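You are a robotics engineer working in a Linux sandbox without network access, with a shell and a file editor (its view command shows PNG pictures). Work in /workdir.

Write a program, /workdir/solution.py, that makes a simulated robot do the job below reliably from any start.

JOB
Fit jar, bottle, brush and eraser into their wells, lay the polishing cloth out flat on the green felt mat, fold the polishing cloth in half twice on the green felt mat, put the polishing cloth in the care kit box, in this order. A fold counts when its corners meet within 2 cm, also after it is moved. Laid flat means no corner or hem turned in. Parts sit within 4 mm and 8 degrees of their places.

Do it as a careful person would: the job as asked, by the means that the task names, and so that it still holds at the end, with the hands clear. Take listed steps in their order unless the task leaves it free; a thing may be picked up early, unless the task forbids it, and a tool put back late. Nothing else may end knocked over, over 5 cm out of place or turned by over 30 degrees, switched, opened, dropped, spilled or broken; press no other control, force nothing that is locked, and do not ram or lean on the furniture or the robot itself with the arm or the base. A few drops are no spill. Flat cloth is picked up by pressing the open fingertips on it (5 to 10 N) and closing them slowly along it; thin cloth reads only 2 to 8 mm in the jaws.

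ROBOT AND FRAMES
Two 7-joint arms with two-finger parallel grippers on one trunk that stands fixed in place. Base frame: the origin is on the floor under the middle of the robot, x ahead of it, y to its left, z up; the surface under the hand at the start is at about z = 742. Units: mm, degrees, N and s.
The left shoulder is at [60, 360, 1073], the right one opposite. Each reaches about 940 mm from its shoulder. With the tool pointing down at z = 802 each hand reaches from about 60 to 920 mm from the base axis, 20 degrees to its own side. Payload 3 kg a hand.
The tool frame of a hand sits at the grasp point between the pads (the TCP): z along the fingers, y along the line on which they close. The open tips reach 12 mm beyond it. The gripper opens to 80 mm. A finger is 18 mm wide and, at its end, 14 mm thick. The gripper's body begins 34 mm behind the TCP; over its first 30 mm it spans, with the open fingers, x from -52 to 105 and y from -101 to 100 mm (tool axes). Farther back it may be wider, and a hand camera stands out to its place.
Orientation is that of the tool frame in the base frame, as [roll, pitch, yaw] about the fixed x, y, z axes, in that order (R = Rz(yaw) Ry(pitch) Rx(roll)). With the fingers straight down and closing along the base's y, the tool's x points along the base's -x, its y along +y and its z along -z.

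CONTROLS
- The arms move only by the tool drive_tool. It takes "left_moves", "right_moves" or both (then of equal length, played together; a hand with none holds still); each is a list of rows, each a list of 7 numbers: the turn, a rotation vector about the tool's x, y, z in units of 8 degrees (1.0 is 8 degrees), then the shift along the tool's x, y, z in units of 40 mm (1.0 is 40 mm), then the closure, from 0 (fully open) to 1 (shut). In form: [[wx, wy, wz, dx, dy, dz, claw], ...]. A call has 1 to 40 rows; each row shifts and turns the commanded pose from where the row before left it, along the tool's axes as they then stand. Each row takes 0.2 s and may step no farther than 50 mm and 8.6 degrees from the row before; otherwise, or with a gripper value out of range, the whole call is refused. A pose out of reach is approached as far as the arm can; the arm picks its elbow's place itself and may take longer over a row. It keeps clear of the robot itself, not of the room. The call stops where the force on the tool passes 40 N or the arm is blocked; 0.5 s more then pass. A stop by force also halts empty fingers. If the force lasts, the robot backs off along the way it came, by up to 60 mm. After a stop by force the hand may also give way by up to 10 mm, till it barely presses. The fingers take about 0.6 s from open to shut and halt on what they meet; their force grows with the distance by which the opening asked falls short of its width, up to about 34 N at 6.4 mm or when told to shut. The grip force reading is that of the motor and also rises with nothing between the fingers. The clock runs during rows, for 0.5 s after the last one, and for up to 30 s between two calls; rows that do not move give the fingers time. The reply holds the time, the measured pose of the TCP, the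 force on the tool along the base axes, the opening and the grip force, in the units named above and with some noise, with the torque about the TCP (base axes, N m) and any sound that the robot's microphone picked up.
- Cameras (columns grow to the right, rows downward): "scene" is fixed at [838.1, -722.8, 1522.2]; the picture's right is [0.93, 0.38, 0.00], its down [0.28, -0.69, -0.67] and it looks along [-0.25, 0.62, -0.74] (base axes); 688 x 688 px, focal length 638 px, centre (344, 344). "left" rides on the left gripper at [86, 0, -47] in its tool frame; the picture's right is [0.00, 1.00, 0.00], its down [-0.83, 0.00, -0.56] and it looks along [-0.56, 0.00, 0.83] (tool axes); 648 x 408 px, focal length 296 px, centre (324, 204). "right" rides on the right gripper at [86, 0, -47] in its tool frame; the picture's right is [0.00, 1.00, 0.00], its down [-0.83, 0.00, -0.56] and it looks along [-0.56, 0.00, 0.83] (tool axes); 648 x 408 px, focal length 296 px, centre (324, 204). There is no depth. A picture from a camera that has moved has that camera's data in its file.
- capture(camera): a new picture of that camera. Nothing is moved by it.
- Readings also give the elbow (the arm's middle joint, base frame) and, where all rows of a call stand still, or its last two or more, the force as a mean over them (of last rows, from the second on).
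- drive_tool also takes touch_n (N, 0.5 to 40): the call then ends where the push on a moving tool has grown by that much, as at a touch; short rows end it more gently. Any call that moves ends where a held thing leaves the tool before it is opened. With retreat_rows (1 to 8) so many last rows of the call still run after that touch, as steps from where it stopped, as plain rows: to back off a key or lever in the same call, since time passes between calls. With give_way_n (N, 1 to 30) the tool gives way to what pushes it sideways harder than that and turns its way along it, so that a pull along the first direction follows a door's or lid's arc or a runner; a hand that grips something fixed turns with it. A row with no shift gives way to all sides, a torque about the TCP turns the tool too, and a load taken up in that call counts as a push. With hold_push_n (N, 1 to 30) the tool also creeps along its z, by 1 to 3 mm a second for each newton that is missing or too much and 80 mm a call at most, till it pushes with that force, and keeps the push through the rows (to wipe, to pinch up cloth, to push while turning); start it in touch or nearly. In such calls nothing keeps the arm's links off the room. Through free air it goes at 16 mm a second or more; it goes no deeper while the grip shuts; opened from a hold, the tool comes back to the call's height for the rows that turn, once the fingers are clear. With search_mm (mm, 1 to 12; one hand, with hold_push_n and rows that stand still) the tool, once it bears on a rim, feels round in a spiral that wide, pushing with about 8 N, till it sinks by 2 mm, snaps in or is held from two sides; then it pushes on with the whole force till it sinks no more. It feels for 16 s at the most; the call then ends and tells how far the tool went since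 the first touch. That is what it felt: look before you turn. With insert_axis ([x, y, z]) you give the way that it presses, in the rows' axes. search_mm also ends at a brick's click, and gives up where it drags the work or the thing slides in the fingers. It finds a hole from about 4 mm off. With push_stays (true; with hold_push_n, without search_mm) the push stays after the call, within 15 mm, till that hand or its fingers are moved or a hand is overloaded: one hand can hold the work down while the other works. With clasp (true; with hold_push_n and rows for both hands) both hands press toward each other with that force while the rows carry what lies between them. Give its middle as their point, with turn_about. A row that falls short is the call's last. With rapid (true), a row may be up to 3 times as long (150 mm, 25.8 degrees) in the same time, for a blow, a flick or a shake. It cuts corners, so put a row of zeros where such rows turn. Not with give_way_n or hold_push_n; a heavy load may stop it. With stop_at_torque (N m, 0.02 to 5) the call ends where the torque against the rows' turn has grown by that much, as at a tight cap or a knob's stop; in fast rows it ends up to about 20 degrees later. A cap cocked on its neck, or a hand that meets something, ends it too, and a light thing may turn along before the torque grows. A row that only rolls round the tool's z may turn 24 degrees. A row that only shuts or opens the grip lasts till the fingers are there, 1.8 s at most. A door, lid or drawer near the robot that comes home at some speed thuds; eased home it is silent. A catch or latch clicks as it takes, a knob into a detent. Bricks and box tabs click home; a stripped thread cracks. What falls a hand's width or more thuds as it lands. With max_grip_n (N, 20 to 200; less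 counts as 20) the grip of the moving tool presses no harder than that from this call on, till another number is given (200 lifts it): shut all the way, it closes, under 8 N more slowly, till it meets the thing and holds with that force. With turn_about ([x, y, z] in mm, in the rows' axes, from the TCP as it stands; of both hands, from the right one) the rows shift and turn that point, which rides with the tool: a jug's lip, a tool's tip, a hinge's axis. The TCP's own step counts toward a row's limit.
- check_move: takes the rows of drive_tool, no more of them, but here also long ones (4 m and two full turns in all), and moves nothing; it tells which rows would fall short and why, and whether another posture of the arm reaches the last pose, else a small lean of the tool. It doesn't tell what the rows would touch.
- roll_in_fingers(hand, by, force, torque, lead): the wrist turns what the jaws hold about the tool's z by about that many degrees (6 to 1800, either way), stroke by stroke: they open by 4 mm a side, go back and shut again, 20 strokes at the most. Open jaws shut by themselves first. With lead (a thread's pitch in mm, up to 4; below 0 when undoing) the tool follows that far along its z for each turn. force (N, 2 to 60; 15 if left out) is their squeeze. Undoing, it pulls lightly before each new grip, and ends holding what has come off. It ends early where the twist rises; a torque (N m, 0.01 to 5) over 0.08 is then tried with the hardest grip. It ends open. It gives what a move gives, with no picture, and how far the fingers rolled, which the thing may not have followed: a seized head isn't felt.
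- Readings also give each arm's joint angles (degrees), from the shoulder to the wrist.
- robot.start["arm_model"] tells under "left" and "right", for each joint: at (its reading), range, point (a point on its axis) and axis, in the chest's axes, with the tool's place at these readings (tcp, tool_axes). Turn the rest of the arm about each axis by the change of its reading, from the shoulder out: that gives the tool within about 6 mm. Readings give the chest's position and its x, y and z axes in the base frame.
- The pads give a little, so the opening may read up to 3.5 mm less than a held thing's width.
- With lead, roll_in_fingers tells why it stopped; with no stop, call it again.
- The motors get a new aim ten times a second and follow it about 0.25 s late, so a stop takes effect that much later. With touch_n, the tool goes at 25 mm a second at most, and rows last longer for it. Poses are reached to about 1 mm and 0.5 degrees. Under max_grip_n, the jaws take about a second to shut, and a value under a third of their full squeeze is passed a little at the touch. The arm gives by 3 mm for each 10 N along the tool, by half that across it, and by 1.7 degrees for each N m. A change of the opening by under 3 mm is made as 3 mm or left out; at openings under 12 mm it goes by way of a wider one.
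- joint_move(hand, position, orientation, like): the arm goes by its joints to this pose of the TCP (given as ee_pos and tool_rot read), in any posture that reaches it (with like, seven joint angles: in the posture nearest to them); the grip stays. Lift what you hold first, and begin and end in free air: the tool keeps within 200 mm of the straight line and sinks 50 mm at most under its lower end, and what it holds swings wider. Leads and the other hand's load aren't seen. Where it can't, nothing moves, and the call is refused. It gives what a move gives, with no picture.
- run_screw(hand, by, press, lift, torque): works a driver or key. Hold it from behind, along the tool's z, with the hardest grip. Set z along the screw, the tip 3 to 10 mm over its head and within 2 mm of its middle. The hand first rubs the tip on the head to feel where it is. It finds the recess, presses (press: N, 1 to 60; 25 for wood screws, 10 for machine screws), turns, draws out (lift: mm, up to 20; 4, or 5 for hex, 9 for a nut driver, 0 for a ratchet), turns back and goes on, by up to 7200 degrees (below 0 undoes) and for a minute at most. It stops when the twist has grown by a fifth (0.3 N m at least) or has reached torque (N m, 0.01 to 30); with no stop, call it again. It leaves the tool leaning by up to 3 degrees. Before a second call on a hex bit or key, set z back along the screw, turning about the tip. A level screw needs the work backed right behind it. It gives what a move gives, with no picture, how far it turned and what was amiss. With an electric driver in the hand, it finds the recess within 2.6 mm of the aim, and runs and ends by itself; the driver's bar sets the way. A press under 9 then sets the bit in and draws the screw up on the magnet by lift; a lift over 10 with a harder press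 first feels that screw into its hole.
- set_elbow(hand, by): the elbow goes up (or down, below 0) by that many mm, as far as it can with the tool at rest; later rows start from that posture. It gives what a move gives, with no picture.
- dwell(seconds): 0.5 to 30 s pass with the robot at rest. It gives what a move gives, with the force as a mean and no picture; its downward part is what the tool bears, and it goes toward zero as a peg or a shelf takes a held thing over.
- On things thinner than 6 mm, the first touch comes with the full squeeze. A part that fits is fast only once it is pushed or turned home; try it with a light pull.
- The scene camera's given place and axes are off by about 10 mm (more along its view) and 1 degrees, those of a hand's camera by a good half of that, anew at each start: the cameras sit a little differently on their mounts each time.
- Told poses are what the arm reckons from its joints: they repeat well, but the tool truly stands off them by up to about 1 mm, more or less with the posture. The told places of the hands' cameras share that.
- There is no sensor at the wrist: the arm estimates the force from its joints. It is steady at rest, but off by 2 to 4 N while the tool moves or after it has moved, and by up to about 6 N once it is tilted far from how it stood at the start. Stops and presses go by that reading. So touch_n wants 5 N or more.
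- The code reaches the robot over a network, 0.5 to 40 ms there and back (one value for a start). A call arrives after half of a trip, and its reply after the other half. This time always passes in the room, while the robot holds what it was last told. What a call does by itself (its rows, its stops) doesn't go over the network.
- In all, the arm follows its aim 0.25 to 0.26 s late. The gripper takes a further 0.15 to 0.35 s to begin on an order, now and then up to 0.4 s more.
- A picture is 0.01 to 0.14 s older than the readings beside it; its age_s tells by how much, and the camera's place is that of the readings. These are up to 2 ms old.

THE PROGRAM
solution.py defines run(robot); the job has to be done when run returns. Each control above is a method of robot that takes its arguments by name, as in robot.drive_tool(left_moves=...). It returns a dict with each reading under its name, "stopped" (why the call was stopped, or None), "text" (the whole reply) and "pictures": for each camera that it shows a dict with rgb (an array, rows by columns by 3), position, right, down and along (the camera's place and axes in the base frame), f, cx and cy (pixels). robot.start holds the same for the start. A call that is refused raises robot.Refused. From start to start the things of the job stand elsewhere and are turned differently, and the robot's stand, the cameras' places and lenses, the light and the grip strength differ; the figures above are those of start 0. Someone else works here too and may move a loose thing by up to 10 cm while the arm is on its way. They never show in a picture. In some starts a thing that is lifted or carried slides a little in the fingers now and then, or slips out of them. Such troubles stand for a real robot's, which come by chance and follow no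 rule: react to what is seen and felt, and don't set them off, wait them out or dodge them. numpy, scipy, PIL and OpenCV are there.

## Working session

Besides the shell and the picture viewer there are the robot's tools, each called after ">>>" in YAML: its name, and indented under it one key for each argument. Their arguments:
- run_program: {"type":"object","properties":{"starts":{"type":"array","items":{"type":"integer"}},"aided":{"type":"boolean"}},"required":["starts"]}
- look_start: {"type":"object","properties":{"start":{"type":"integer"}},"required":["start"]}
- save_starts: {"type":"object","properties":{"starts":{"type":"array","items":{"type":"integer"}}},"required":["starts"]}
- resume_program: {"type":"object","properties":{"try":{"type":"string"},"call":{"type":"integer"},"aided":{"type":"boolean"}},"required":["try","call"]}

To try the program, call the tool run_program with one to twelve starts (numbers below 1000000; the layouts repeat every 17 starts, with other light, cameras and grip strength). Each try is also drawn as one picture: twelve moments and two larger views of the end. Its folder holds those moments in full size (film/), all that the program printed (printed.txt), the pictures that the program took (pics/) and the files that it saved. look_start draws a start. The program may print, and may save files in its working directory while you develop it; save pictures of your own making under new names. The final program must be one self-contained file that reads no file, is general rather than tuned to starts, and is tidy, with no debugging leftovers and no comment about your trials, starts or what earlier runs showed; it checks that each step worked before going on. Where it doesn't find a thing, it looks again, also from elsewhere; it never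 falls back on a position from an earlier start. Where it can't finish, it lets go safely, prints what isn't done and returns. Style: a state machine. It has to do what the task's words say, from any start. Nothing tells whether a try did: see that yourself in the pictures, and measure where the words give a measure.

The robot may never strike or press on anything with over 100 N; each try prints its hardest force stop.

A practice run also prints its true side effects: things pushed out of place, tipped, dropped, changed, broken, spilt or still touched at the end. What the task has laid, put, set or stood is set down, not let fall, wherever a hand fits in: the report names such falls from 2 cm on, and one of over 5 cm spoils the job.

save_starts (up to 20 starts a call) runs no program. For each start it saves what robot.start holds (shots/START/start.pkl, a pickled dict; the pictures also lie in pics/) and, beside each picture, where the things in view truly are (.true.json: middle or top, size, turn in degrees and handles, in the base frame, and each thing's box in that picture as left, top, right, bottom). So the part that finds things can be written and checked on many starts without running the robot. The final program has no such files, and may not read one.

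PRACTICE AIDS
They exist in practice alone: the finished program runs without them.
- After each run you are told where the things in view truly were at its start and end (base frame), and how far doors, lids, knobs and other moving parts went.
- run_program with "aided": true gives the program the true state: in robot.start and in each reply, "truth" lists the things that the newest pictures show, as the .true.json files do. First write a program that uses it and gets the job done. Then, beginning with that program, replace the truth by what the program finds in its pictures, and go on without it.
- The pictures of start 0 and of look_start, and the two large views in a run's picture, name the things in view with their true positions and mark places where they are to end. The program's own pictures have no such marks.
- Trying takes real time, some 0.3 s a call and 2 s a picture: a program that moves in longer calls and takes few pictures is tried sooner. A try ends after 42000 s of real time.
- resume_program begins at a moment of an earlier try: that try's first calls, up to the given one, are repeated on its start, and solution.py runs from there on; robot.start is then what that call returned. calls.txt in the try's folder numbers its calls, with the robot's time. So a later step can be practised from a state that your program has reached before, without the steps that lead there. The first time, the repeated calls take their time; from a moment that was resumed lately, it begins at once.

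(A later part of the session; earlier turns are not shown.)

```bash
cd /workdir && cat m_cloth.py m_main.py
```

```text
# ---------------------------------------------------------------------------
# The cloth
# ---------------------------------------------------------------------------

HALF = CLOTH_SIDE / 2
SLIDE_N = 6
PINCH_N = 8
CLOTH_GRIP_N = 20
PINCH_GAP = 57
SCOOP_GAP = 45
SCOOP_DEPTH = 36
GATHERED_GAP = 22
MM_PER_N = 0.55
AHEAD, LEFT, BACK, RIGHT = 0.0, 90.0, 180.0, -90.0
SIDE = {"left": 1, "right": -1}
PRESSING_HAND = np.vstack([HAND_BODY, finger_points(FULL_OPENING)])
CLOTH_STEPS = ("lay the cloth flat", "fold it once", "fold it a second time", "put it in the box")
DRAW_Z = 808.0
DRAW_PATH = ((-115, 180), (-110, 103), (-70, 31), (-10, -17), (55, -47))
TRAIL = 115.0

# The ways of both hands through a fold: how far toward the robot, how high, and how far the fingers lean back.
LIFTING = ((0, 800, 0), (0, 830, 0), (-50, 900, 0))
LAYING = ((-20, 880, 0), (40, 830, 0), (100, 785, 0), (130, 763, 0))
TURNING_OVER = ((15, 795, 0), (60, 830, 12), (115, 845, 28), (170, 835, 42), (205, 820, 50), (228, 811, 50))


def touching(pose):
    """The pose at the height where the fingertips just meet flat cloth."""
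    return at_height(pose, MAT_Z + TIP_LENGTH + 2.5 + pose[4] / 10)


def facing_hands(points, yaw, pitch=0.0, lean=0.0):
    """Poses of both hands over a left and a right point, with the fingers closing along yaw."""
    return {hand: vec(*point, MAT_Z + 45, yaw - 90 * SIDE[hand], pitch, SIDE[hand] * lean) for hand, point in zip(HANDS, points)}


def drawn_apart(poses):
    return {hand: at_height(pose, TRAVEL_Z) - vec(*50 * heading(pose[3]), 0, 0, 0, 0) for hand, pose in poses.items()}


class ClothWork(PartStates):
    """Looking at the cloth, sliding it and pinching it."""

    cloth = None

    @property
    def home(self):
        """Where the cloth's middle should be for folding."""
        return vec(self.mat.origin[0] - MAT_SIZE[0] / 2 + HALF + 17, max(0.0, self.box_side + 195))

    @property
    def strip_home(self):
        """Where the once folded cloth's middle should be, with its far end within reach of both hands."""
        x, y = self.home
        while reach_margin("right", vec(x + HALF - 12, y - 50, MAT_Z + 16, 90, 20, 3)) < -2:
            x -= 2
        return vec(x, y)

    @property
    def tray(self):
        return self.box @ Frame.upright(*TRAY_CENTRE, 0, 0)

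    @property
    def box_side(self):
        return self.box.origin[1] + BOX_SIZE[1] / 2

    def see_cloth(self, level=MAT_Z + 2):
        """Looks from above, from one place after another, till the cloth's whole rim has been seen."""
        target = self.cloth.centre if self.cloth else self.mat((0, 270, 0))[:2]
        views = []
        for turn, elsewhere in ((0, (0, 0)), (40, (0, 300)), (-40, (-60, -300)), (0, (-250, 0)), (70, (0, 0))):
            views.append(self.unscreened(self.look_at(target - (40, 0), 1030, turn)))
            cloth = Silhouette(views, self.mat.origin, level)
            if cloth.whole:
                self.cloth = cloth
                return cloth
            target = (cloth.centre + cloth.cut.mean(axis=0)) / 2 if cloth.found else self.mat((*elsewhere, 0))[:2]
        raise GiveUp("the cloth was not found")

    def cloth_stayed(self, hand, slack):
        return self.cloth.stayed(self.unscreened(self.look(hand)), slack)

    def bear_down(self, poses, force):
        """Presses open fingertips on the cloth, by as much as the arms give under that force. Returns the aims."""
        self.arms.move({hand: [raised(touching(pose), 3)] for hand, pose in poses.items()}, step=15, rest=0)
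        pressed = {hand: raised(touching(pose), -MM_PER_N * force) for hand, pose in poses.items()}
        self.arms.move({hand: [pose] for hand, pose in pressed.items()}, step=3)
        return pressed

    def plan_slide(self, start, end):
        """The hand and poses that get farthest along a slide; start and end are x, y and the hand's yaw."""
        fence = Obstacle(self.mat @ Frame.upright(0, MAT_SIZE[1] / 2 + 115, 0, 0), (500, 100), 0, TRAVEL_Z)
        obstacles, choices = self.obstacles() + [fence], []
        for hand, flip, pitch in product(HANDS, (-180, 0, 180), (0, 10, 18)):
            poses = [touching(vec(x, y, 0, yaw + flip, pitch, 0)) for x, y, yaw in np.linspace(start, end, 21)]
            margins = [min(reach_margin(hand, pose), 3 * clearance(Frame.of_tool(pose)(PRESSING_HAND), obstacles) - 15)
                       for pose in poses]
            count = next((k for k, margin in enumerate(margins) if margin < 0), len(poses))
            if count > 1:
                twist = abs(poses[count // 2][3] - bearing(poses[count // 2][:2] - SHOULDERS[hand][:2]))
                merit = count - pitch / 20 + min(40, *margins[:count]) / 40 - twist / 400
                choices.append((merit, hand, poses[0], poses[count - 1]))
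        return max(choices, key=lambda choice: choice[0])[1:] if choices else None

    def slide_cloth(self, start, end):
        """Slides the cloth under the open fingertips, if it still lies where it did. Returns how far that turned it."""
        plan, arms = self.plan_slide(start, end), self.arms
        if plan is None:
            return 0.0
        hand, first, last = plan
        self.bring(hand, at_height(first, TRAVEL_Z))
        if not self.cloth_stayed(hand, 20):
            return 0.0
        arms.go(hand, raised(first, 45), rest=0)
        height = self.bear_down({hand: first}, SLIDE_N)[hand][2]
        arms.go(hand, at_height(last, height), step=25, turn=5, rest=0)
        arms.go(hand, raised(arms.aim[hand], 50), step=30, rest=0)
        self.cloth.centre = self.cloth.centre + (last - first)[:2] * 0.8
        return last[3] - first[3]

    def work_fingers(self, poses, goal, drift=(0, 0)):
        """Takes the fingers of pressed hands slowly to an opening; the hands drift by so much for each mm of it."""
        arms, first = self.arms, max(map(self.arms.opening, poses))

        def paths(gaps):
            return {hand: [pose + (first - gap) * vec(*drift, 0, 0, 0, 0) for gap in gaps] for hand, pose in poses.items()}

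        for _ in range(8):
            now = max(map(arms.opening, poses), key=lambda opening: abs(opening - goal))
            if abs(now - goal) < 3:
                break
            gaps = np.linspace(now, goal, 1 + round(abs(now - goal) / 5))[1:]
            if arms.play(paths(gaps), dict.fromkeys(poses, gaps), max_grip_n=200):
                arms.move(paths([max(map(arms.opening, poses))]), gaps={hand: arms.opening(hand) for hand in poses})

    def pinch(self, poses):
        """Gathers a ridge under the pressed fingertips, then takes the pressure off and shuts them on it."""
        self.work_fingers(self.bear_down(poses, PINCH_N), GATHERED_GAP)
        for _ in range(3):
            if not self.arms.move({hand: [raised(touching(pose), 2)] for hand, pose in poses.items()}, step=4):
                break
        self.shut_on_cloth(poses)

    def unpinch(self, poses):
        """Lets a pinched ridge go and spreads it flat again."""
        self.arms.set_gap(dict.fromkeys(poses, GATHERED_GAP))
        self.work_fingers(self.bear_down(poses, PINCH_N), PINCH_GAP)

    def scoop(self, poses, inward):
        """One finger of each hand holds the cloth down while the other sweeps its hem up. Returns the poses then."""
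        self.work_fingers(self.bear_down(poses, PINCH_N), 16, inward / 2)
        shut = {hand: touching(pose) + vec(*inward * (SCOOP_GAP - 12) / 2, 0, 0, 0, 0) for hand, pose in poses.items()}
        self.arms.move({hand: [pose] for hand, pose in shut.items()}, step=4)
        self.shut_on_cloth(poses)
        return shut

    def shut_on_cloth(self, hands, force=CLOTH_GRIP_N):
        for _ in range(4):
            stopped = self.arms.set_gap(dict.fromkeys(hands, 0), max_grip_n=force)
            if not stopped and all(self.arms.opening(hand) < 10 for hand in hands):
                break

    def holding_cloth(self, hands):
        """Whether each of the hands has two layers or more between its fingers."""
        return all(1.6 < self.arms.opening(hand) < 10 for hand in hands)

    def bring_both(self, poses, gap):
        """Brings both hands to their poses over the cloth, if it still lies where it did. Returns whether it does."""
        self.arms.travel(drawn_apart(poses), dict.fromkeys(HANDS, gap))
        stayed = all(self.cloth_stayed(hand, 13) for hand in HANDS)
        if stayed:
            self.arms.move({hand: [pose] for hand, pose in poses.items()}, step=30)
        return stayed

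    def carry_cloth(self, poses, inward, rows, **options):
        self.arms.move({hand: [vec(*pose[:2] + inward * way, z, *pose[3:5], SIDE[hand] * lean) for way, z, lean in rows]
                        for hand, pose in poses.items()}, **options)

    def release_cloth(self, poses, away):
        """Opens both hands a little, draws them off the cloth and takes them back over poses."""
        self.arms.set_gap(dict.fromkeys(HANDS, 24))
        self.arms.move({hand: [self.arms.aim[hand] + vec(*away, 35, 0, 0, 0)] for hand in HANDS}, step=15, rest=0)
        self.arms.move({hand: [pose] for hand, pose in drawn_apart(poses).items()}, rest=0)


class ClothStates(ClothWork):
    """The states that smooth the cloth, fold it and put it away. Each returns the next state."""

    strokes = 0
    steps_done = 0
    packet_turn = 0.0

    def study_cloth(self):
        cloth = self.see_cloth()
        self.steps_done = int(cloth.flat)
        if not cloth.spread:
            return self.smooth_cloth
        if not cloth.flat:
            return self.free_corner
        if np.all(np.abs(cloth.centre - self.home) < (15, 30)) and abs(cloth.yaw) < 8:
            return self.fold_once
        return self.centre_cloth

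    def smooth_cloth(self):
        """Draws the cloth along the mat by its leading edge; what trails behind unrolls on the felt."""
        cloth = self.cloth
        ends = {RIGHT: self.box_side + 75, LEFT: self.mat.origin[1] + 365}
        way = RIGHT if cloth.centre[1] > sum(ends.values()) / 2 else LEFT
        bunched = cloth.share < 0.5
        aside = -40 if bunched and way == RIGHT else (0, 0, 70, 70, -70, -70)[self.strokes % 6]
        point, facing = cloth.edge(way + cloth.yaw, aside)
        point = point - heading(facing) * 18
        self.slide_cloth(vec(*point, facing), vec(point[0] + self.home[0] - cloth.centre[0], ends[way], way))
        self.strokes += 1
        return self.study_cloth

    def free_corner(self):
        """Lifts the cloth beside a corner that is turned in, so that it falls free, and lays it down trailing."""
        _, corner, outward = self.cloth.worst_corner()
        spot = corner - 43 * heading(outward - 45) - 35 * heading(outward + 45)
        plan = self.plan_slide(vec(*spot, outward + 45), vec(*spot + 30 * heading(outward), outward + 45))
        if plan is None:
            return self.smooth_cloth
        hand, first, last = plan
        self.bring(hand, at_height(first, TRAVEL_Z), PINCH_GAP)
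        if self.cloth_stayed(hand, 8):
            self.arms.go(hand, raised(first, 45), rest=0)
            self.pinch({hand: first})
            self.arms.go(hand, raised(first, 30), raised(last, 75), step=15, rest=2)
            self.look(hand)
            self.arms.go(hand, raised(last, 50), raised(first, 15), raised(first, 2), step=10, rest=0)
            self.unpinch({hand: first})
            self.arms.go(hand, raised(first, 50), step=30, rest=0)
        return self.study_cloth

    def centre_cloth(self):
        """Draws the flat cloth to where it is folded, by the edge that leads on the way there."""
        cloth = self.cloth
        way = 90 * round(bearing(self.home - cloth.centre) / 90)
        reach = 70 if way == AHEAD else HALF - 25
        self.slide_cloth(vec(*cloth.centre + heading(way + cloth.yaw) * reach, way + cloth.yaw),
                         vec(*self.home + heading(way) * reach, way))
        return self.study_cloth

    def fold_once(self):
        """Pinches the middle line, lifts it till the halves hang together, and lays them down toward the robot."""
        near_left, near_right, far_right, far_left = self.cloth.corners(self.cloth.yaw)
        left, right = (near_left + far_left) / 2, (near_right + far_right) / 2
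        across = unit(right - left)
        poses, inward = facing_hands((left + 35 * across, right - 35 * across), bearing(across) + 90), heading(bearing(across) - 90)
        if not self.bring_both(poses, PINCH_GAP):
            return self.study_cloth
        self.pinch(poses)
        if not self.holding_cloth(HANDS):
            self.unpinch(poses)
            return self.study_cloth
        self.carry_cloth(poses, inward, LIFTING, step=22, rest=2)
        self.carry_cloth(poses, inward, LAYING, step=15, rest=0)
        self.release_cloth(poses, 0 * inward)
        self.cloth.centre = self.cloth.centre + 70 * inward
        return self.place_strip

    def place_strip(self):
        """Turns the once folded cloth a quarter, so that its open side faces left."""
        cloth = self.see_cloth()
        if not cloth.folded(1):
            return self.study_cloth
        self.steps_done = 2
        yaw = cloth.yaw + 90 * (cloth.extent(AHEAD) > cloth.extent(LEFT))
        ahead, aside = cloth.centre - self.strip_home
        if -20 < ahead < 6 and abs(aside) < 10 and abs(yaw - 90) < 5:
            return self.fold_twice
        self.slide_cloth(vec(*cloth.centre, yaw), vec(*self.strip_home, 90))
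        return self.place_strip

    def fold_twice(self):
        """Takes up both layers of the far end, turns it over and lets it sink onto the near end."""
        cloth = self.cloth
        near_left, _, _, far_left = cloth.corners(cloth.yaw)
        inward, far, near = unit(near_left - far_left), cloth.edge(cloth.yaw)[0], cloth.edge(cloth.yaw + BACK)[0]
        start = far_left + inward * ((far - far_left) @ inward + SCOOP_DEPTH - SCOOP_GAP / 2)
        yaw = bearing(-inward)
        poses = facing_hands([start + inset * heading(yaw + RIGHT) for inset in (20, 124)], yaw, 20, -3)
        if not self.bring_both(poses, SCOOP_GAP):
            return self.place_strip
        shut = self.scoop(poses, inward)
        rows = np.array(TURNING_OVER) * (((near - far) @ inward - 72) / TURNING_OVER[-1][0], 1, 1)
        self.carry_cloth(shut, inward, rows[:1], step=18)
        if not self.holding_cloth(HANDS):
            self.carry_cloth(shut, inward, [(-15, 775, 0)], step=15)
            self.release_cloth(poses, -20 * inward)
            return self.place_strip
        self.carry_cloth(shut, inward, rows[1:], step=18)
        self.release_cloth(poses, 40 * inward)
        self.cloth.centre, self.packet_turn = cloth.centre + 70 * inward, 90.0
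        return self.place_packet

    def place_packet(self):
        """Slides the twice folded cloth to where the way into the box begins, with its closed corner near right."""
        cloth, start = self.see_cloth(MAT_Z + 6), self.tray((-5, 320, 0))[:2]
        if cloth.folded(1):
            return self.place_strip
        if not cloth.folded(2):
            raise GiveUp("the second fold is not neat")
        self.steps_done = 3
        self.packet_turn += wrap(cloth.yaw - self.packet_turn, 90)
        if np.all(np.abs(cloth.centre - start) < (12, 30)) and abs(self.packet_turn) < 10:
            return self.take_packet
        self.packet_turn += self.slide_cloth(vec(*cloth.centre, self.packet_turn), vec(*start, 0))
        return self.place_packet

    def take_packet(self):
        """Shuts the fingers across the corner where the two creases meet."""
        arms = self.arms
        _, tip, _, far = self.cloth.corners(self.cloth.yaw)
        pose = touching(vec(*tip + 18 * unit(far - tip), 0, bearing(far - tip), 0, 0))
        self.bring("right", at_height(pose, TRAVEL_Z))
        if not self.cloth_stayed("right", 10):
            return self.place_packet
        arms.go("right", raised(pose, 35), rest=0)
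        self.work_fingers(self.bear_down({"right": pose}, 7), GATHERED_GAP)
        arms.go("right", raised(pose, -0.5), step=4)
        self.shut_on_cloth(["right"], 200)
        if self.holding_cloth(["right"]):
            return self.stow_packet
        arms.go("right", raised(pose, 50), gap=FULL_OPENING)
        return self.place_packet

    def stow_packet(self):
        """Draws the folded cloth over the box's wall. Its layers stay in line as long as it trails and never hangs."""
        arms = self.arms
        start = arms.aim["right"]
        tail, poses = start[:2] + TRAIL * heading(start[3]), [at_height(start, 785)]
        stops = [start[:2], *self.tray(np.insert(DRAW_PATH, 2, 0, axis=1))[:, :2]]
        for point in np.vstack([np.linspace(first, last, 2 + int(np.linalg.norm(last - first) / 14))[1:] for first, last in zip(stops, stops[1:])]):
            tail = point + TRAIL * unit(tail - point)
            pose = vec(*point, DRAW_Z, bearing(tail - point), -15, 0)
            poses.append(raised(pose, max(0.0, 10 - hand_clearance(pose, 0, self.obstacles()))))
        arms.go("right", *poses, step=16, rest=2)
        arms.set_gap({"right": 24})
        clear = arms.aim["right"] + vec(*-25 * heading(poses[-1][3]), 35, 0, 0, 0)
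        arms.go("right", clear, raised(clear, 40), step=15)
        return self.check_packet

    def check_packet(self):
        view = self.look_at(self.tray((-20, 0, 0)), 1000)
        self.check_box(view)
        cloth = Silhouette([self.unscreened(view)], self.mat.origin, TRAY_FLOOR + 6)
        inside = np.abs(self.tray.inverse()(np.insert(cloth.rim, 2, 0, axis=1))[:, :2]) < np.array(TRAY_SIZE) / 2 + 15
        if not (cloth.folded(2) and inside.all()):
            raise GiveUp("the cloth does not lie neatly in the box")
        self.steps_done = 4
        return self.check_parts

    def check_parts(self):
        """Sees, from as many sides as it takes, that every part still sits in its well."""
        doubtful = PARTS
        for turn in (0, 70, 140, -60):
            view = self.look_at(self.box((100, 0, 0)), 905, turn)
            self.check_box(view)
            doubtful = [part for part in doubtful if not self.sits_in_well(part, [view])]
            if not doubtful:
                break
        self.seated = [part for part in PARTS if part not in doubtful]
        return None
class Job(ClothStates):
    """Runs the states one after another, each a limited number of times."""

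    VISITS = 14

    def run(self, state):
        visits = Counter()
        try:
            while state:
                visits[state.__name__, self.part] += 1
                if visits[state.__name__, self.part] > self.VISITS and state != self.choose_part:
                    raise GiveUp(f"{state.__name__} does not succeed")
                state = state()
        except Exception as reason:
            print(f"Stopped: {reason}.")
        undone = [f"fit the {part.name}" for part in PARTS if part not in self.seated] + [*CLOTH_STEPS[self.steps_done:]]
        print("Not done: " + ", ".join(undone) + "." if undone else "Done.")
        with suppress(self.robot.Refused):
            self.withdraw()

    def withdraw(self):
        """Sets down whatever a hand still holds, and takes both hands clear."""
        arms = self.arms
        for hand in HANDS:
            if arms.gap[hand] == 0 and arms.opening(hand) > 1:
                arms.go(hand, at_height(arms.aim[hand], MAT_Z + 20), step=5, touch_n=6)
                arms.set_gap({hand: min(FULL_OPENING, arms.opening(hand) + 20)})
        arms.travel(PARK, dict.fromkeys(HANDS, FULL_OPENING))


def run(robot):
    job = Job(robot)
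    job.run(job.survey)
```

```bash
cd /workdir && cat m_head.py m_motion.py m_fabric.py x4.py devjob.py build.py fs.py pt.py
```

```text
import math
from collections import Counter
from contextlib import suppress
from copy import copy
from dataclasses import dataclass
from functools import cache, cached_property
from itertools import product

import cv2
import numpy as np
from scipy import ndimage
from scipy.optimize import least_squares
from scipy.spatial.transform import Rotation

# ---------------------------------------------------------------------------
# Poses and motion
#
# A pose is [x, y, z, yaw, pitch, roll]. All zero angles: fingers down, closing
# along the base's y, camera on the robot's side. Pitch swings the fingertips
# away from the camera, roll swings them to the left.
# ---------------------------------------------------------------------------

HANDS = ("left", "right")
FINGERS_DOWN = np.diag([-1.0, 1.0, -1.0])
FULL_OPENING = 80.0
TIP_LENGTH = 12.0
TRAVEL_Z = 890.0
UP = np.array([0.0, 0.0, 1.0])


def vec(*values):
    return np.array(values, float)


PARK = {"left": vec(430, 420, 1000, 0, 0, 0), "right": vec(430, -440, 1000, 0, 0, 0)}


def unit(v):
    return v / (np.linalg.norm(v, axis=-1, keepdims=True) + 1e-9)


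def heading(degrees):
    return vec(math.cos(math.radians(degrees)), math.sin(math.radians(degrees)))


def bearing(v):
    return math.degrees(math.atan2(v[1], v[0]))


def wrap(degrees, period=360.0):
    return (degrees + period / 2) % period - period / 2


def turned(yaw, pitch=0.0, roll=0.0):
    return Rotation.from_euler("ZYX", [yaw, -pitch, roll], degrees=True).as_matrix()


def tool_axes(pose):
    return turned(*pose[3:]) @ FINGERS_DOWN


def pose_from(position, axes, near_yaw):
    yaw, pitch, roll = Rotation.from_matrix(axes @ FINGERS_DOWN).as_euler("ZYX", degrees=True)
    return vec(*position, near_yaw + wrap(yaw - near_yaw), -pitch, roll)


def raised(pose, by):
    return pose + vec(0, 0, by, 0, 0, 0)


def at_height(pose, z):
    return raised(pose, z - pose[2])


class Arms:
    """Drives both arms through base-frame poses and keeps their last readings."""

    def __init__(self, robot):
        self.robot = robot
        self.reading = robot.start
        self.aim = {hand: np.zeros(6) for hand in HANDS}
        self.aim = {hand: self.pose(hand) for hand in HANDS}
        self.gap = {hand: self.opening(hand) for hand in HANDS}

    def pose(self, hand):
        axes = Rotation.from_euler("xyz", self.reading[hand + "_tool_rot"], degrees=True).as_matrix()
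        return pose_from(self.reading[hand + "_ee_pos"], axes, self.aim[hand][3])

    def opening(self, hand):
        return self.reading[hand + "_opening"]

    def force(self, hand):
        return np.array(self.reading[hand + "_force"], float)

    def rows(self, start, poses, gaps):
        rows = []
        for pose, gap in zip(poses, gaps):
            axes = tool_axes(start)
            turn = Rotation.from_matrix(axes.T @ tool_axes(pose)).as_rotvec(degrees=True) / 8
            shift = axes.T @ (pose[:3] - start[:3]) / 40
            rows.append([*turn.tolist(), *shift.tolist(), float(np.clip(1 - gap / FULL_OPENING, 0, 1))])
            start = pose
        return rows

    def play(self, paths, gaps=None, **options):
        """Runs one pose a row for each hand in paths. Returns why it stopped, or None."""
        count = len(next(iter(paths.values())))
        gaps = {hand: np.broadcast_to((gaps or {}).get(hand, self.gap[hand]), count) for hand in paths}
        for first in range(0, count, 40):
            part = slice(first, first + 40)
            moves = {hand + "_moves": self.rows(self.aim[hand], paths[hand][part], gaps[hand][part])
                     for hand in paths}
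            self.reading = self.robot.drive_tool(**moves, **options)
            stopped = self.reading["stopped"] or ("out of reach" in self.reading["text"] and "out of reach")
            for hand in paths:
                self.aim[hand] = np.array(paths[hand][part][-1], float)
                self.gap[hand] = float(gaps[hand][part][-1])
                if stopped or "hold_push_n" in options:
                    self.aim[hand] = self.pose(hand)
                    self.aim[hand][2] -= 0.3 * max(0.0, self.force(hand)[2])
            if stopped:
                return stopped
        return None

    def move(self, routes, step=45.0, turn=8.0, rest=1, gaps=None, **options):
        """Moves hands along straight legs, in step with each other; routes holds each hand's waypoints."""
        routes = {hand: np.vstack([self.aim[hand], route]) for hand, route in routes.items()}
        paths = {hand: [] for hand in routes}
        for leg in range(len(next(iter(routes.values()))) - 1):
            changes = [route[leg + 1] - route[leg] for route in routes.values()]
            count = max(max(np.linalg.norm(c[:3]) / step, np.linalg.norm(c[3:]) / turn) for c in changes)
            count = math.ceil(count - 1e-6)
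            for hand, route in routes.items():
                paths[hand] += list(np.linspace(route[leg], route[leg + 1], count + 1)[1:])
        for hand, path in paths.items():
            path += [routes[hand][-1]] * (rest if path else max(rest, 1))
        return self.play(paths, gaps, **options)

    def go(self, hand, *waypoints, gap=None, **options):
        return self.move({hand: waypoints}, gaps=None if gap is None else {hand: gap}, **options)

    def travel(self, targets, gaps=None, height=TRAVEL_Z):
        """Brings empty hands to their targets: up, across and down."""
        self.move({hand: [at_height(self.aim[hand], max(self.aim[hand][2], height))] for hand in targets}, step=35)
        for hand in targets:
            self.aim[hand] = self.pose(hand)
        above = {hand: [at_height(pose, max(pose[2], height))] for hand, pose in targets.items()}
        if self.move(above, gaps=gaps) and self.move(above, gaps=gaps):
            for hand, (pose,) in above.items():
                if np.linalg.norm(self.pose(hand) - pose) > 25:
                    self.unwind(hand)
            self.move(above, gaps=gaps)
        if any(pose[2] < height for pose in targets.values()):
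            self.move({hand: [pose] for hand, pose in targets.items()}, step=35)

    def unwind(self, hand):
        """Takes an arm that has run into its joints' ends back to the posture it began in."""
        self.go(hand, at_height(self.aim[hand], PARK[hand][2]))
        self.reading = self.robot.joint_move(hand=hand, position=PARK[hand][:3].tolist(), orientation=[180, 0, 180],
                                             like=self.robot.start[hand + "_joint angles"])
        self.aim[hand] = PARK[hand].copy()

    def set_gap(self, gaps, rows=1, **options):
        """Opens or shuts fingers evenly over so many rows, with the tools at rest."""
        ramps = {hand: np.linspace(min(self.opening(hand), FULL_OPENING), gap, rows + 1)[1:]
                 for hand, gap in gaps.items()}
        return self.play({hand: [self.aim[hand]] * rows for hand in gaps}, ramps, **options)

    def home_in(self, hand, pose, point=(0, 0, 0), tolerance=0.4, tries=5):
        """Corrects the aim until a point (tool frame) of the measured pose is over its place at pose."""
        wanted = pose[:3] + tool_axes(pose) @ point
        for _ in range(tries):
            now = self.pose(hand)
            miss = vec(*(wanted - now[:3] - tool_axes(now) @ point), *(pose[3:] - now[3:]))
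            if np.linalg.norm(miss[:2]) < tolerance and abs(miss[3]) < 0.4:
                break
            self.go(hand, self.aim[hand] + miss * vec(0.8, 0.8, 0.5, 0.8, 0.3, 0.3), rest=1)
        return np.linalg.norm(miss[:2])


SHOULDERS = {"left": vec(60, 360, 1073), "right": vec(60, -360, 1073)}
WRIST_REACH = 706.0
YAW_RANGE = {"left": (-195.0, 105.0), "right": (-105.0, 195.0)}


def reach_margin(hand, pose):
    """How far (mm) the wrist is from full stretch; negative too where the last joint runs out."""
    along = tool_axes(pose)[:, 2]
    outward = pose[:3] - 207 * along - SHOULDERS[hand]
    wrist = outward - 88 * unit(outward - along * (outward @ along))
    low, high = YAW_RANGE[hand]
    twist = pose[3] - bearing(outward)
    return min(WRIST_REACH - np.linalg.norm(wrist), 2 * (twist - low), 2 * (high - twist))


# ---------------------------------------------------------------------------
# The looks of the cloth
# ---------------------------------------------------------------------------

CLOTH_SIDE = 302.0


def redness(view):
    red, green, blue = cv2.split(view.colours)
    return np.minimum(red - green, 3 * (green - blue)) / (red + green + 0.05)


class Silhouette:
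    """The cloth from above: the largest patch of ground that is orange in every view that shows it."""

    def __init__(self, views, centre, level=MAT_Z + 2):
        origin = np.round(centre[:2]) - (400, 560)
        ground = lattice(origin[0] + np.arange(800), origin[1] + np.arange(1120), (level,)).reshape(1120, 800, 3)
        seen, bare = np.zeros((2, *ground.shape[:2]), bool)
        for view in views:
            pixels = view.project(ground).astype(np.float32)
            shown = view.lookup(view.clear, pixels)
            seen |= shown
            bare |= shown & (cv2.remap(redness(view), pixels, None, cv2.INTER_LINEAR) < 0.07)
        mask = cv2.morphologyEx((seen & ~bare).astype(np.uint8), cv2.MORPH_OPEN, np.ones((3, 3)))
        contours = cv2.findContours(mask, cv2.RETR_EXTERNAL, cv2.CHAIN_APPROX_NONE)[0]
        contour = max(contours, key=cv2.contourArea, default=np.zeros((1, 1, 2), np.int32))
        inside = cv2.fillPoly(np.zeros_like(mask), [contour], 1)
        self.rim = contour[:, 0] + origin
        self.points = ground[inside > 0][:, :2]
        self.centre = self.points.mean(axis=0)
        self.share = len(self.points) / CLOTH_SIDE ** 2
        hidden = ndimage.binary_dilation(~seen, iterations=3)[contour[:, 0, 1], contour[:, 0, 0]]
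        self.cut = self.rim[hidden]

    @property
    def found(self):
        return self.share > 0.08

    @property
    def whole(self):
        return self.found and len(self.cut) < 15

    @property
    def yaw(self):
        """The turn of the smallest rectangle round it, between -45 and 45 degrees."""
        return wrap(cv2.minAreaRect(self.rim.astype(np.float32))[2], 90)

    def extent(self, direction):
        return np.ptp(self.rim @ heading(direction))

    def edge(self, direction, aside=0.0, length=110.0):
        """The middle and the outward bearing of a stretch of the rim that faces in direction."""
        out, left = heading(direction), heading(direction + 90)
        local = (self.rim - self.centre) @ np.c_[left, out] - (aside, 0)
        stations = np.arange(-length / 2, length / 2 + 1, 5)
        depths = [local[np.abs(local[:, 0] - station) < 2, 1].max(initial=-np.inf) for station in stations]
        met = np.isfinite(depths)
        slope, depth = np.polyfit(stations[met], np.array(depths)[met], 1)
        return self.centre + left * aside + out * depth, direction - math.degrees(math.atan(slope))

    def corners(self, yaw):
        """Its outermost points: near left, near right, far right and far left."""
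        return np.array([self.rim[np.argmax(self.rim @ heading(yaw + turn))] for turn in (135, 225, 315, 45)])

    def worst_corner(self):
        """Of the points where its edges would meet, the one farthest off the rim: how far, the point, its bearing."""
        found = []
        for direction in self.yaw + np.arange(0, 360, 90):
            (first, facing), (second, turned_facing) = self.edge(direction, 80, 60), self.edge(direction + 90, -80, 60)
            normals = np.array([heading(facing), heading(turned_facing)])
            point = np.linalg.lstsq(normals, np.sum(normals * (first, second), axis=1), rcond=None)[0]
            found.append((np.linalg.norm(self.rim - point, axis=1).min(), point, direction + 45))
        return max(found, key=lambda corner: corner[0])

    @property
    def spread(self):
        return self.share > 0.985

    @property
    def flat(self):
        return self.spread and self.worst_corner()[0] < 7

    def folded(self, times):
        """Whether it has the outline of a cloth folded in half so many times."""
        short, long = sorted(self.extent(self.yaw + turn) for turn in (0, 90))
        if times == 1:
            return 0.47 < self.share < 0.59 and short < 172 and 285 < long < 328
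        return 0.22 < self.share < 0.34 and long < 190

    def stayed(self, view, slack):
        """Whether a later picture still shows cloth all over it, but for slack along the rim."""
        points = self.points[::23]
        points = points[[cv2.pointPolygonTest(self.rim.astype(np.float32), point.tolist(), True) > slack for point in points]]
        pixels = view.project(np.insert(points, 2, MAT_Z + 2, axis=1))
        shown = view.lookup(view.clear, pixels)
        return np.sum(view.lookup(redness(view), pixels)[shown] < 0.07) < 8 + 0.01 * shown.sum()

def show(self,tag,*hands):
    old=SPY.tag; SPY.tag=tag; SPY.known.pop('polishing cloth',None)
    for h in hands: self.look(h) if h in HANDS else self.robot.capture(camera=h)
    t=SPY.known.get('polishing cloth'); SPY.tag=old; hs=[h for h in hands if h in HANDS] or ['right']
    SPY.say('   @',tag,t and t[0],t and t[-1],'o',[self.arms.opening(h) for h in hs],self.arms.pose(hs[0])[:3].round().astype(int).tolist())
Job.show=show
import pickle,time,glob,os,traceback,io
np.set_printoptions(precision=1,suppress=True,linewidth=200)
class Spy:
    def __init__(s,robot):
        s.r=robot; s.start=robot.start; s.Refused=robot.Refused; s.log=[]; s.n=0; s.truth=robot.start.get('truth'); s.last=robot.start; s.tag=''
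        s.f=open('trace.txt','w'); s.pic=open('log.pks','wb'); s.k=0; s.known={}
    def say(s,*a): print(*a,file=s.f,flush=True)
    def __getattr__(s,name):
        def f(**k):
            t=time.time(); r=getattr(s.r,name)(**k); s.n+=1
            if 'clock' in r:
                s.last=r
                hs=[h for h in HANDS if h+'_moves' in k or k.get('hand')==h]
                line='#%d t=%.1f real %.0f n=%d %s %s'%(s.n,r['clock'],time.time()-t,len(k.get('left_moves') or k.get('right_moves') or []),{a:b for a,b in k.items() if 'moves' not in a} or '',r['stopped'] or '')
                for h in hs: line+=' | %s %s %s F%s o%.1f g%.0f'%(h[0],r[h+'_ee_pos'],r[h+'_tool_rot'],r[h+'_force'],r[h+'_opening'],r[h+'_grip_force'])
                extra=[l for l in r['text'].split('\n') if not l.startswith(('left','right','clock','chest','stopped')) or ' hand' in l[:12]]
                s.say(line,*extra)
            if name=='capture':
                d={**s.last,**r}; c=k['camera']; p=dict(d['pictures'][c]); p['rgb']=cv2.imencode('.png',p['rgb'],[cv2.IMWRITE_PNG_COMPRESSION,1])[1]; d['pictures']={c:p}
                pickle.dump((s.tag,c,d),s.pic); s.pic.flush(); s.say('#%d pic %d %s %s'%(s.n,s.k,c,s.tag)); s.k+=1
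                for t in r.get('truth',[]):
                    n=t['name']; v=np.array(t.get('own_corners') or t.get('centre') or t.get('top')).round().astype(int).tolist()
                    v=(v,t.get('turn'),t.get('lies_open'),t.get('top_z'))
                    if s.known.get(n)!=v:
                        s.known[n]=v; s.say('     truth',n,*[x for x in v if x is not None])
            return r
        return f
class Pick(pickle.Pickler):
    def persistent_id(s,o):
        if isinstance(o,Spy): return 'spy'
        if isinstance(o,Part): return 'part:'+o.name
        if isinstance(o,type) and o.__name__ in globals() and globals()[o.__name__] is o: return 'class:'+o.__name__
def unpick(f,spy):
    u=pickle.Unpickler(f)
    u.persistent_load=lambda i: spy if i=='spy' else next(p for p in PARTS if p.name==i[5:]) if i[:5]=='part:' else globals()[i[6:]]
    return u.load()
QUIET=('choose_part','let_go','carry_part','study_cloth','take_part','survey','insert_part','place_strip','place_packet')
def note(*a): SPY.say('   >',*a)
def spread(C): return [round(float(np.linalg.norm(np.subtract(C[i],C[j])))) for i,j in((0,1),(1,2),(2,3),(3,0),(0,2),(1,3))]
_see=ClothStates.see_cloth
def see_noted(self,*a,**k):
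    c=_see(self,*a,**k); K=c.corners(c.yaw); t=SPY.known.get('polishing cloth')
    note('cloth share %.3f yaw %.1f'%(c.share,c.yaw),c.centre.round(),K.astype(int).tolist(),spread(K),'TRUE',t and (spread(t[0]),t[2:]))
    return c
ClothStates.see_cloth=see_noted
def run(robot):
    global SPY
    SPY=spy=Spy(robot); job=Job(spy); name='survey'
    if RESUME:
        best=None
        for f in glob.glob('/workdir/runs/%s*/snap_*.pkl'%RESUME[0]):
            if abs(float(f.split('snap_')[1].split('_')[0])-robot.start['clock'])<0.6 and (best is None or f>best): 
                d=unpick(open(f,'rb'),spy)
                if np.allclose(d[1]['arms'].reading['right_ee_pos']+d[1]['arms'].reading['left_ee_pos'],robot.start['right_ee_pos']+robot.start['left_ee_pos'],atol=1): best=f; name,state=d
        job.__dict__.update(state); name=RESUME[1] if len(RESUME)>1 else name
    k=[0]
    def wrapped(n,fn):
        def w():
            spy.tag=n; k[0]+=1
            with open('snap_%.1f_%03d_%s.pkl'%(job.arms.reading['clock'],k[0],n),'wb') as f: Pick(f).dump((n,{a:b for a,b in job.__dict__.items() if type(b).__name__!="function"}))
            spy.say('== %s %s (after call %d)'%(n,job.part.name if job.part else '',spy.n)); n in QUIET or print(n,end=' ')
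            if n in STOP.split(','): return None
            t=time.process_time(); nxt=fn(); spy.say('   cpu %.1f'%(time.process_time()-t)); return nxt
        w.__name__=n; return w
    import inspect,re
    src=open('/workdir/solution.py').read()
    for n in set(re.findall(r'self\.(\w+)(?= if | else |$|,|\))',src,re.M))|{name}:
        fn=getattr(type(job),n,None)
        if inspect.isfunction(fn) and len(inspect.signature(fn).parameters)==1 and 'def %s(self)'%n in src: setattr(job,n,wrapped(n,getattr(job,n)))
    job.survey_=getattr(job,name)
    try: job.run(job.survey_)
    except Exception: traceback.print_exc(); spy.say(traceback.format_exc())
"""python3 build.py [dev [resume_run_dir [state]]]"""
import sys,os
names=[n for n in('head','motion','things','plan','vision','fabric','job','cloth','main') if os.path.exists(f'/workdir/m_{n}.py')]
parts=[open(f'/workdir/m_{n}.py').read().strip('\n') for n in names]
src='\n\n\n'.join(parts)+'\n'
if len(sys.argv)>1:
    src+='\n\nRESUME=%r\nSTOP=%r\n'%(sys.argv[2:],os.environ.get('STOP',''))+open('/workdir/devjob.py').read()+''.join(open(f).read() for f in os.environ.get('EXTRA','').split())
open('/workdir/solution.py','w').write(src)
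compile(src,'solution.py','exec'); print(len(src.split('\n')),'lines')
# python3 fs.py RUN: corners relative to c0 at each stage of fold 2 and after
import sys,glob,re,numpy as np
skip=sys.argv[2].split(',') if len(sys.argv)>2 else []
for d in sorted(glob.glob('/workdir/runs/'+sys.argv[1]+'*'),key=lambda d:int(d.split('start')[-1])):
    print(d.split('start')[-1],*[l[l.find('VARIANT')+11:] for l in open(d+'/printed.txt').read().split('\n') if 'VARIANT' in l]); st=''; on=False; cur=None; last=None
    def out(tag,extra=''):
        C=cur; M=max(np.linalg.norm(a-b) for a in C for b in C)
        if tag not in skip: print('   %-7s c0 %d,%d |'%(tag,*C[0][:2]),' '.join('%d,%d,%d'%(*(p-C[0])[:2],p[2]-742) for p in C[1:]),'M%d'%M if M<200 else '',extra)
    for l in open(d+'/trace.txt'):
        if l.startswith('=='):
            if on and st in('take_packet','check_packet'): out(st[:5])
            st=l.split()[1]
            if st=='fold_twice': on=True; out('strip')
        m=re.match(r'\s+truth polishing cloth (\[\[.*\]\])(.*)',l)
        if m: cur=np.array(eval(m[1]))
        if on and l.startswith('   @ '): out(l.split()[1],l[l.find(' o '):].strip().split('] ')[0] if 'lift' in l else '')
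        if on and l.startswith('#') and re.search('out of reach|passed its|blocked',l): print('      !',st,l[l.rfind('(row'):][:70] if 'reach' in l else l[20:130])
# python3 pt.py COLS SCALE state tag:cam,tag:cam run run ...
import sys
from pk import read
from vw import grid
ims=[];lab=[]
for r in sys.argv[4:]:
    L=read(r)
    for w in sys.argv[3].split(','):
        t,c,*n=w.split(':'); m=[i for i,x in enumerate(L) if x[0]==t and x[1][0]==c]
        if not m: continue
        i=m[int(n[0]) if n else -1]; im=L[i][2]['pictures'][L[i][1]]['rgb'][:,:,::-1]
        if c=='s':
            import cv2; im=cv2.resize(im[180:490,60:552],(648,408))
        ims.append(im); lab.append(f'{r} {i} {t}')
grid(ims,int(sys.argv[1]),'v/a.jpg',float(sys.argv[2]),lab)
```

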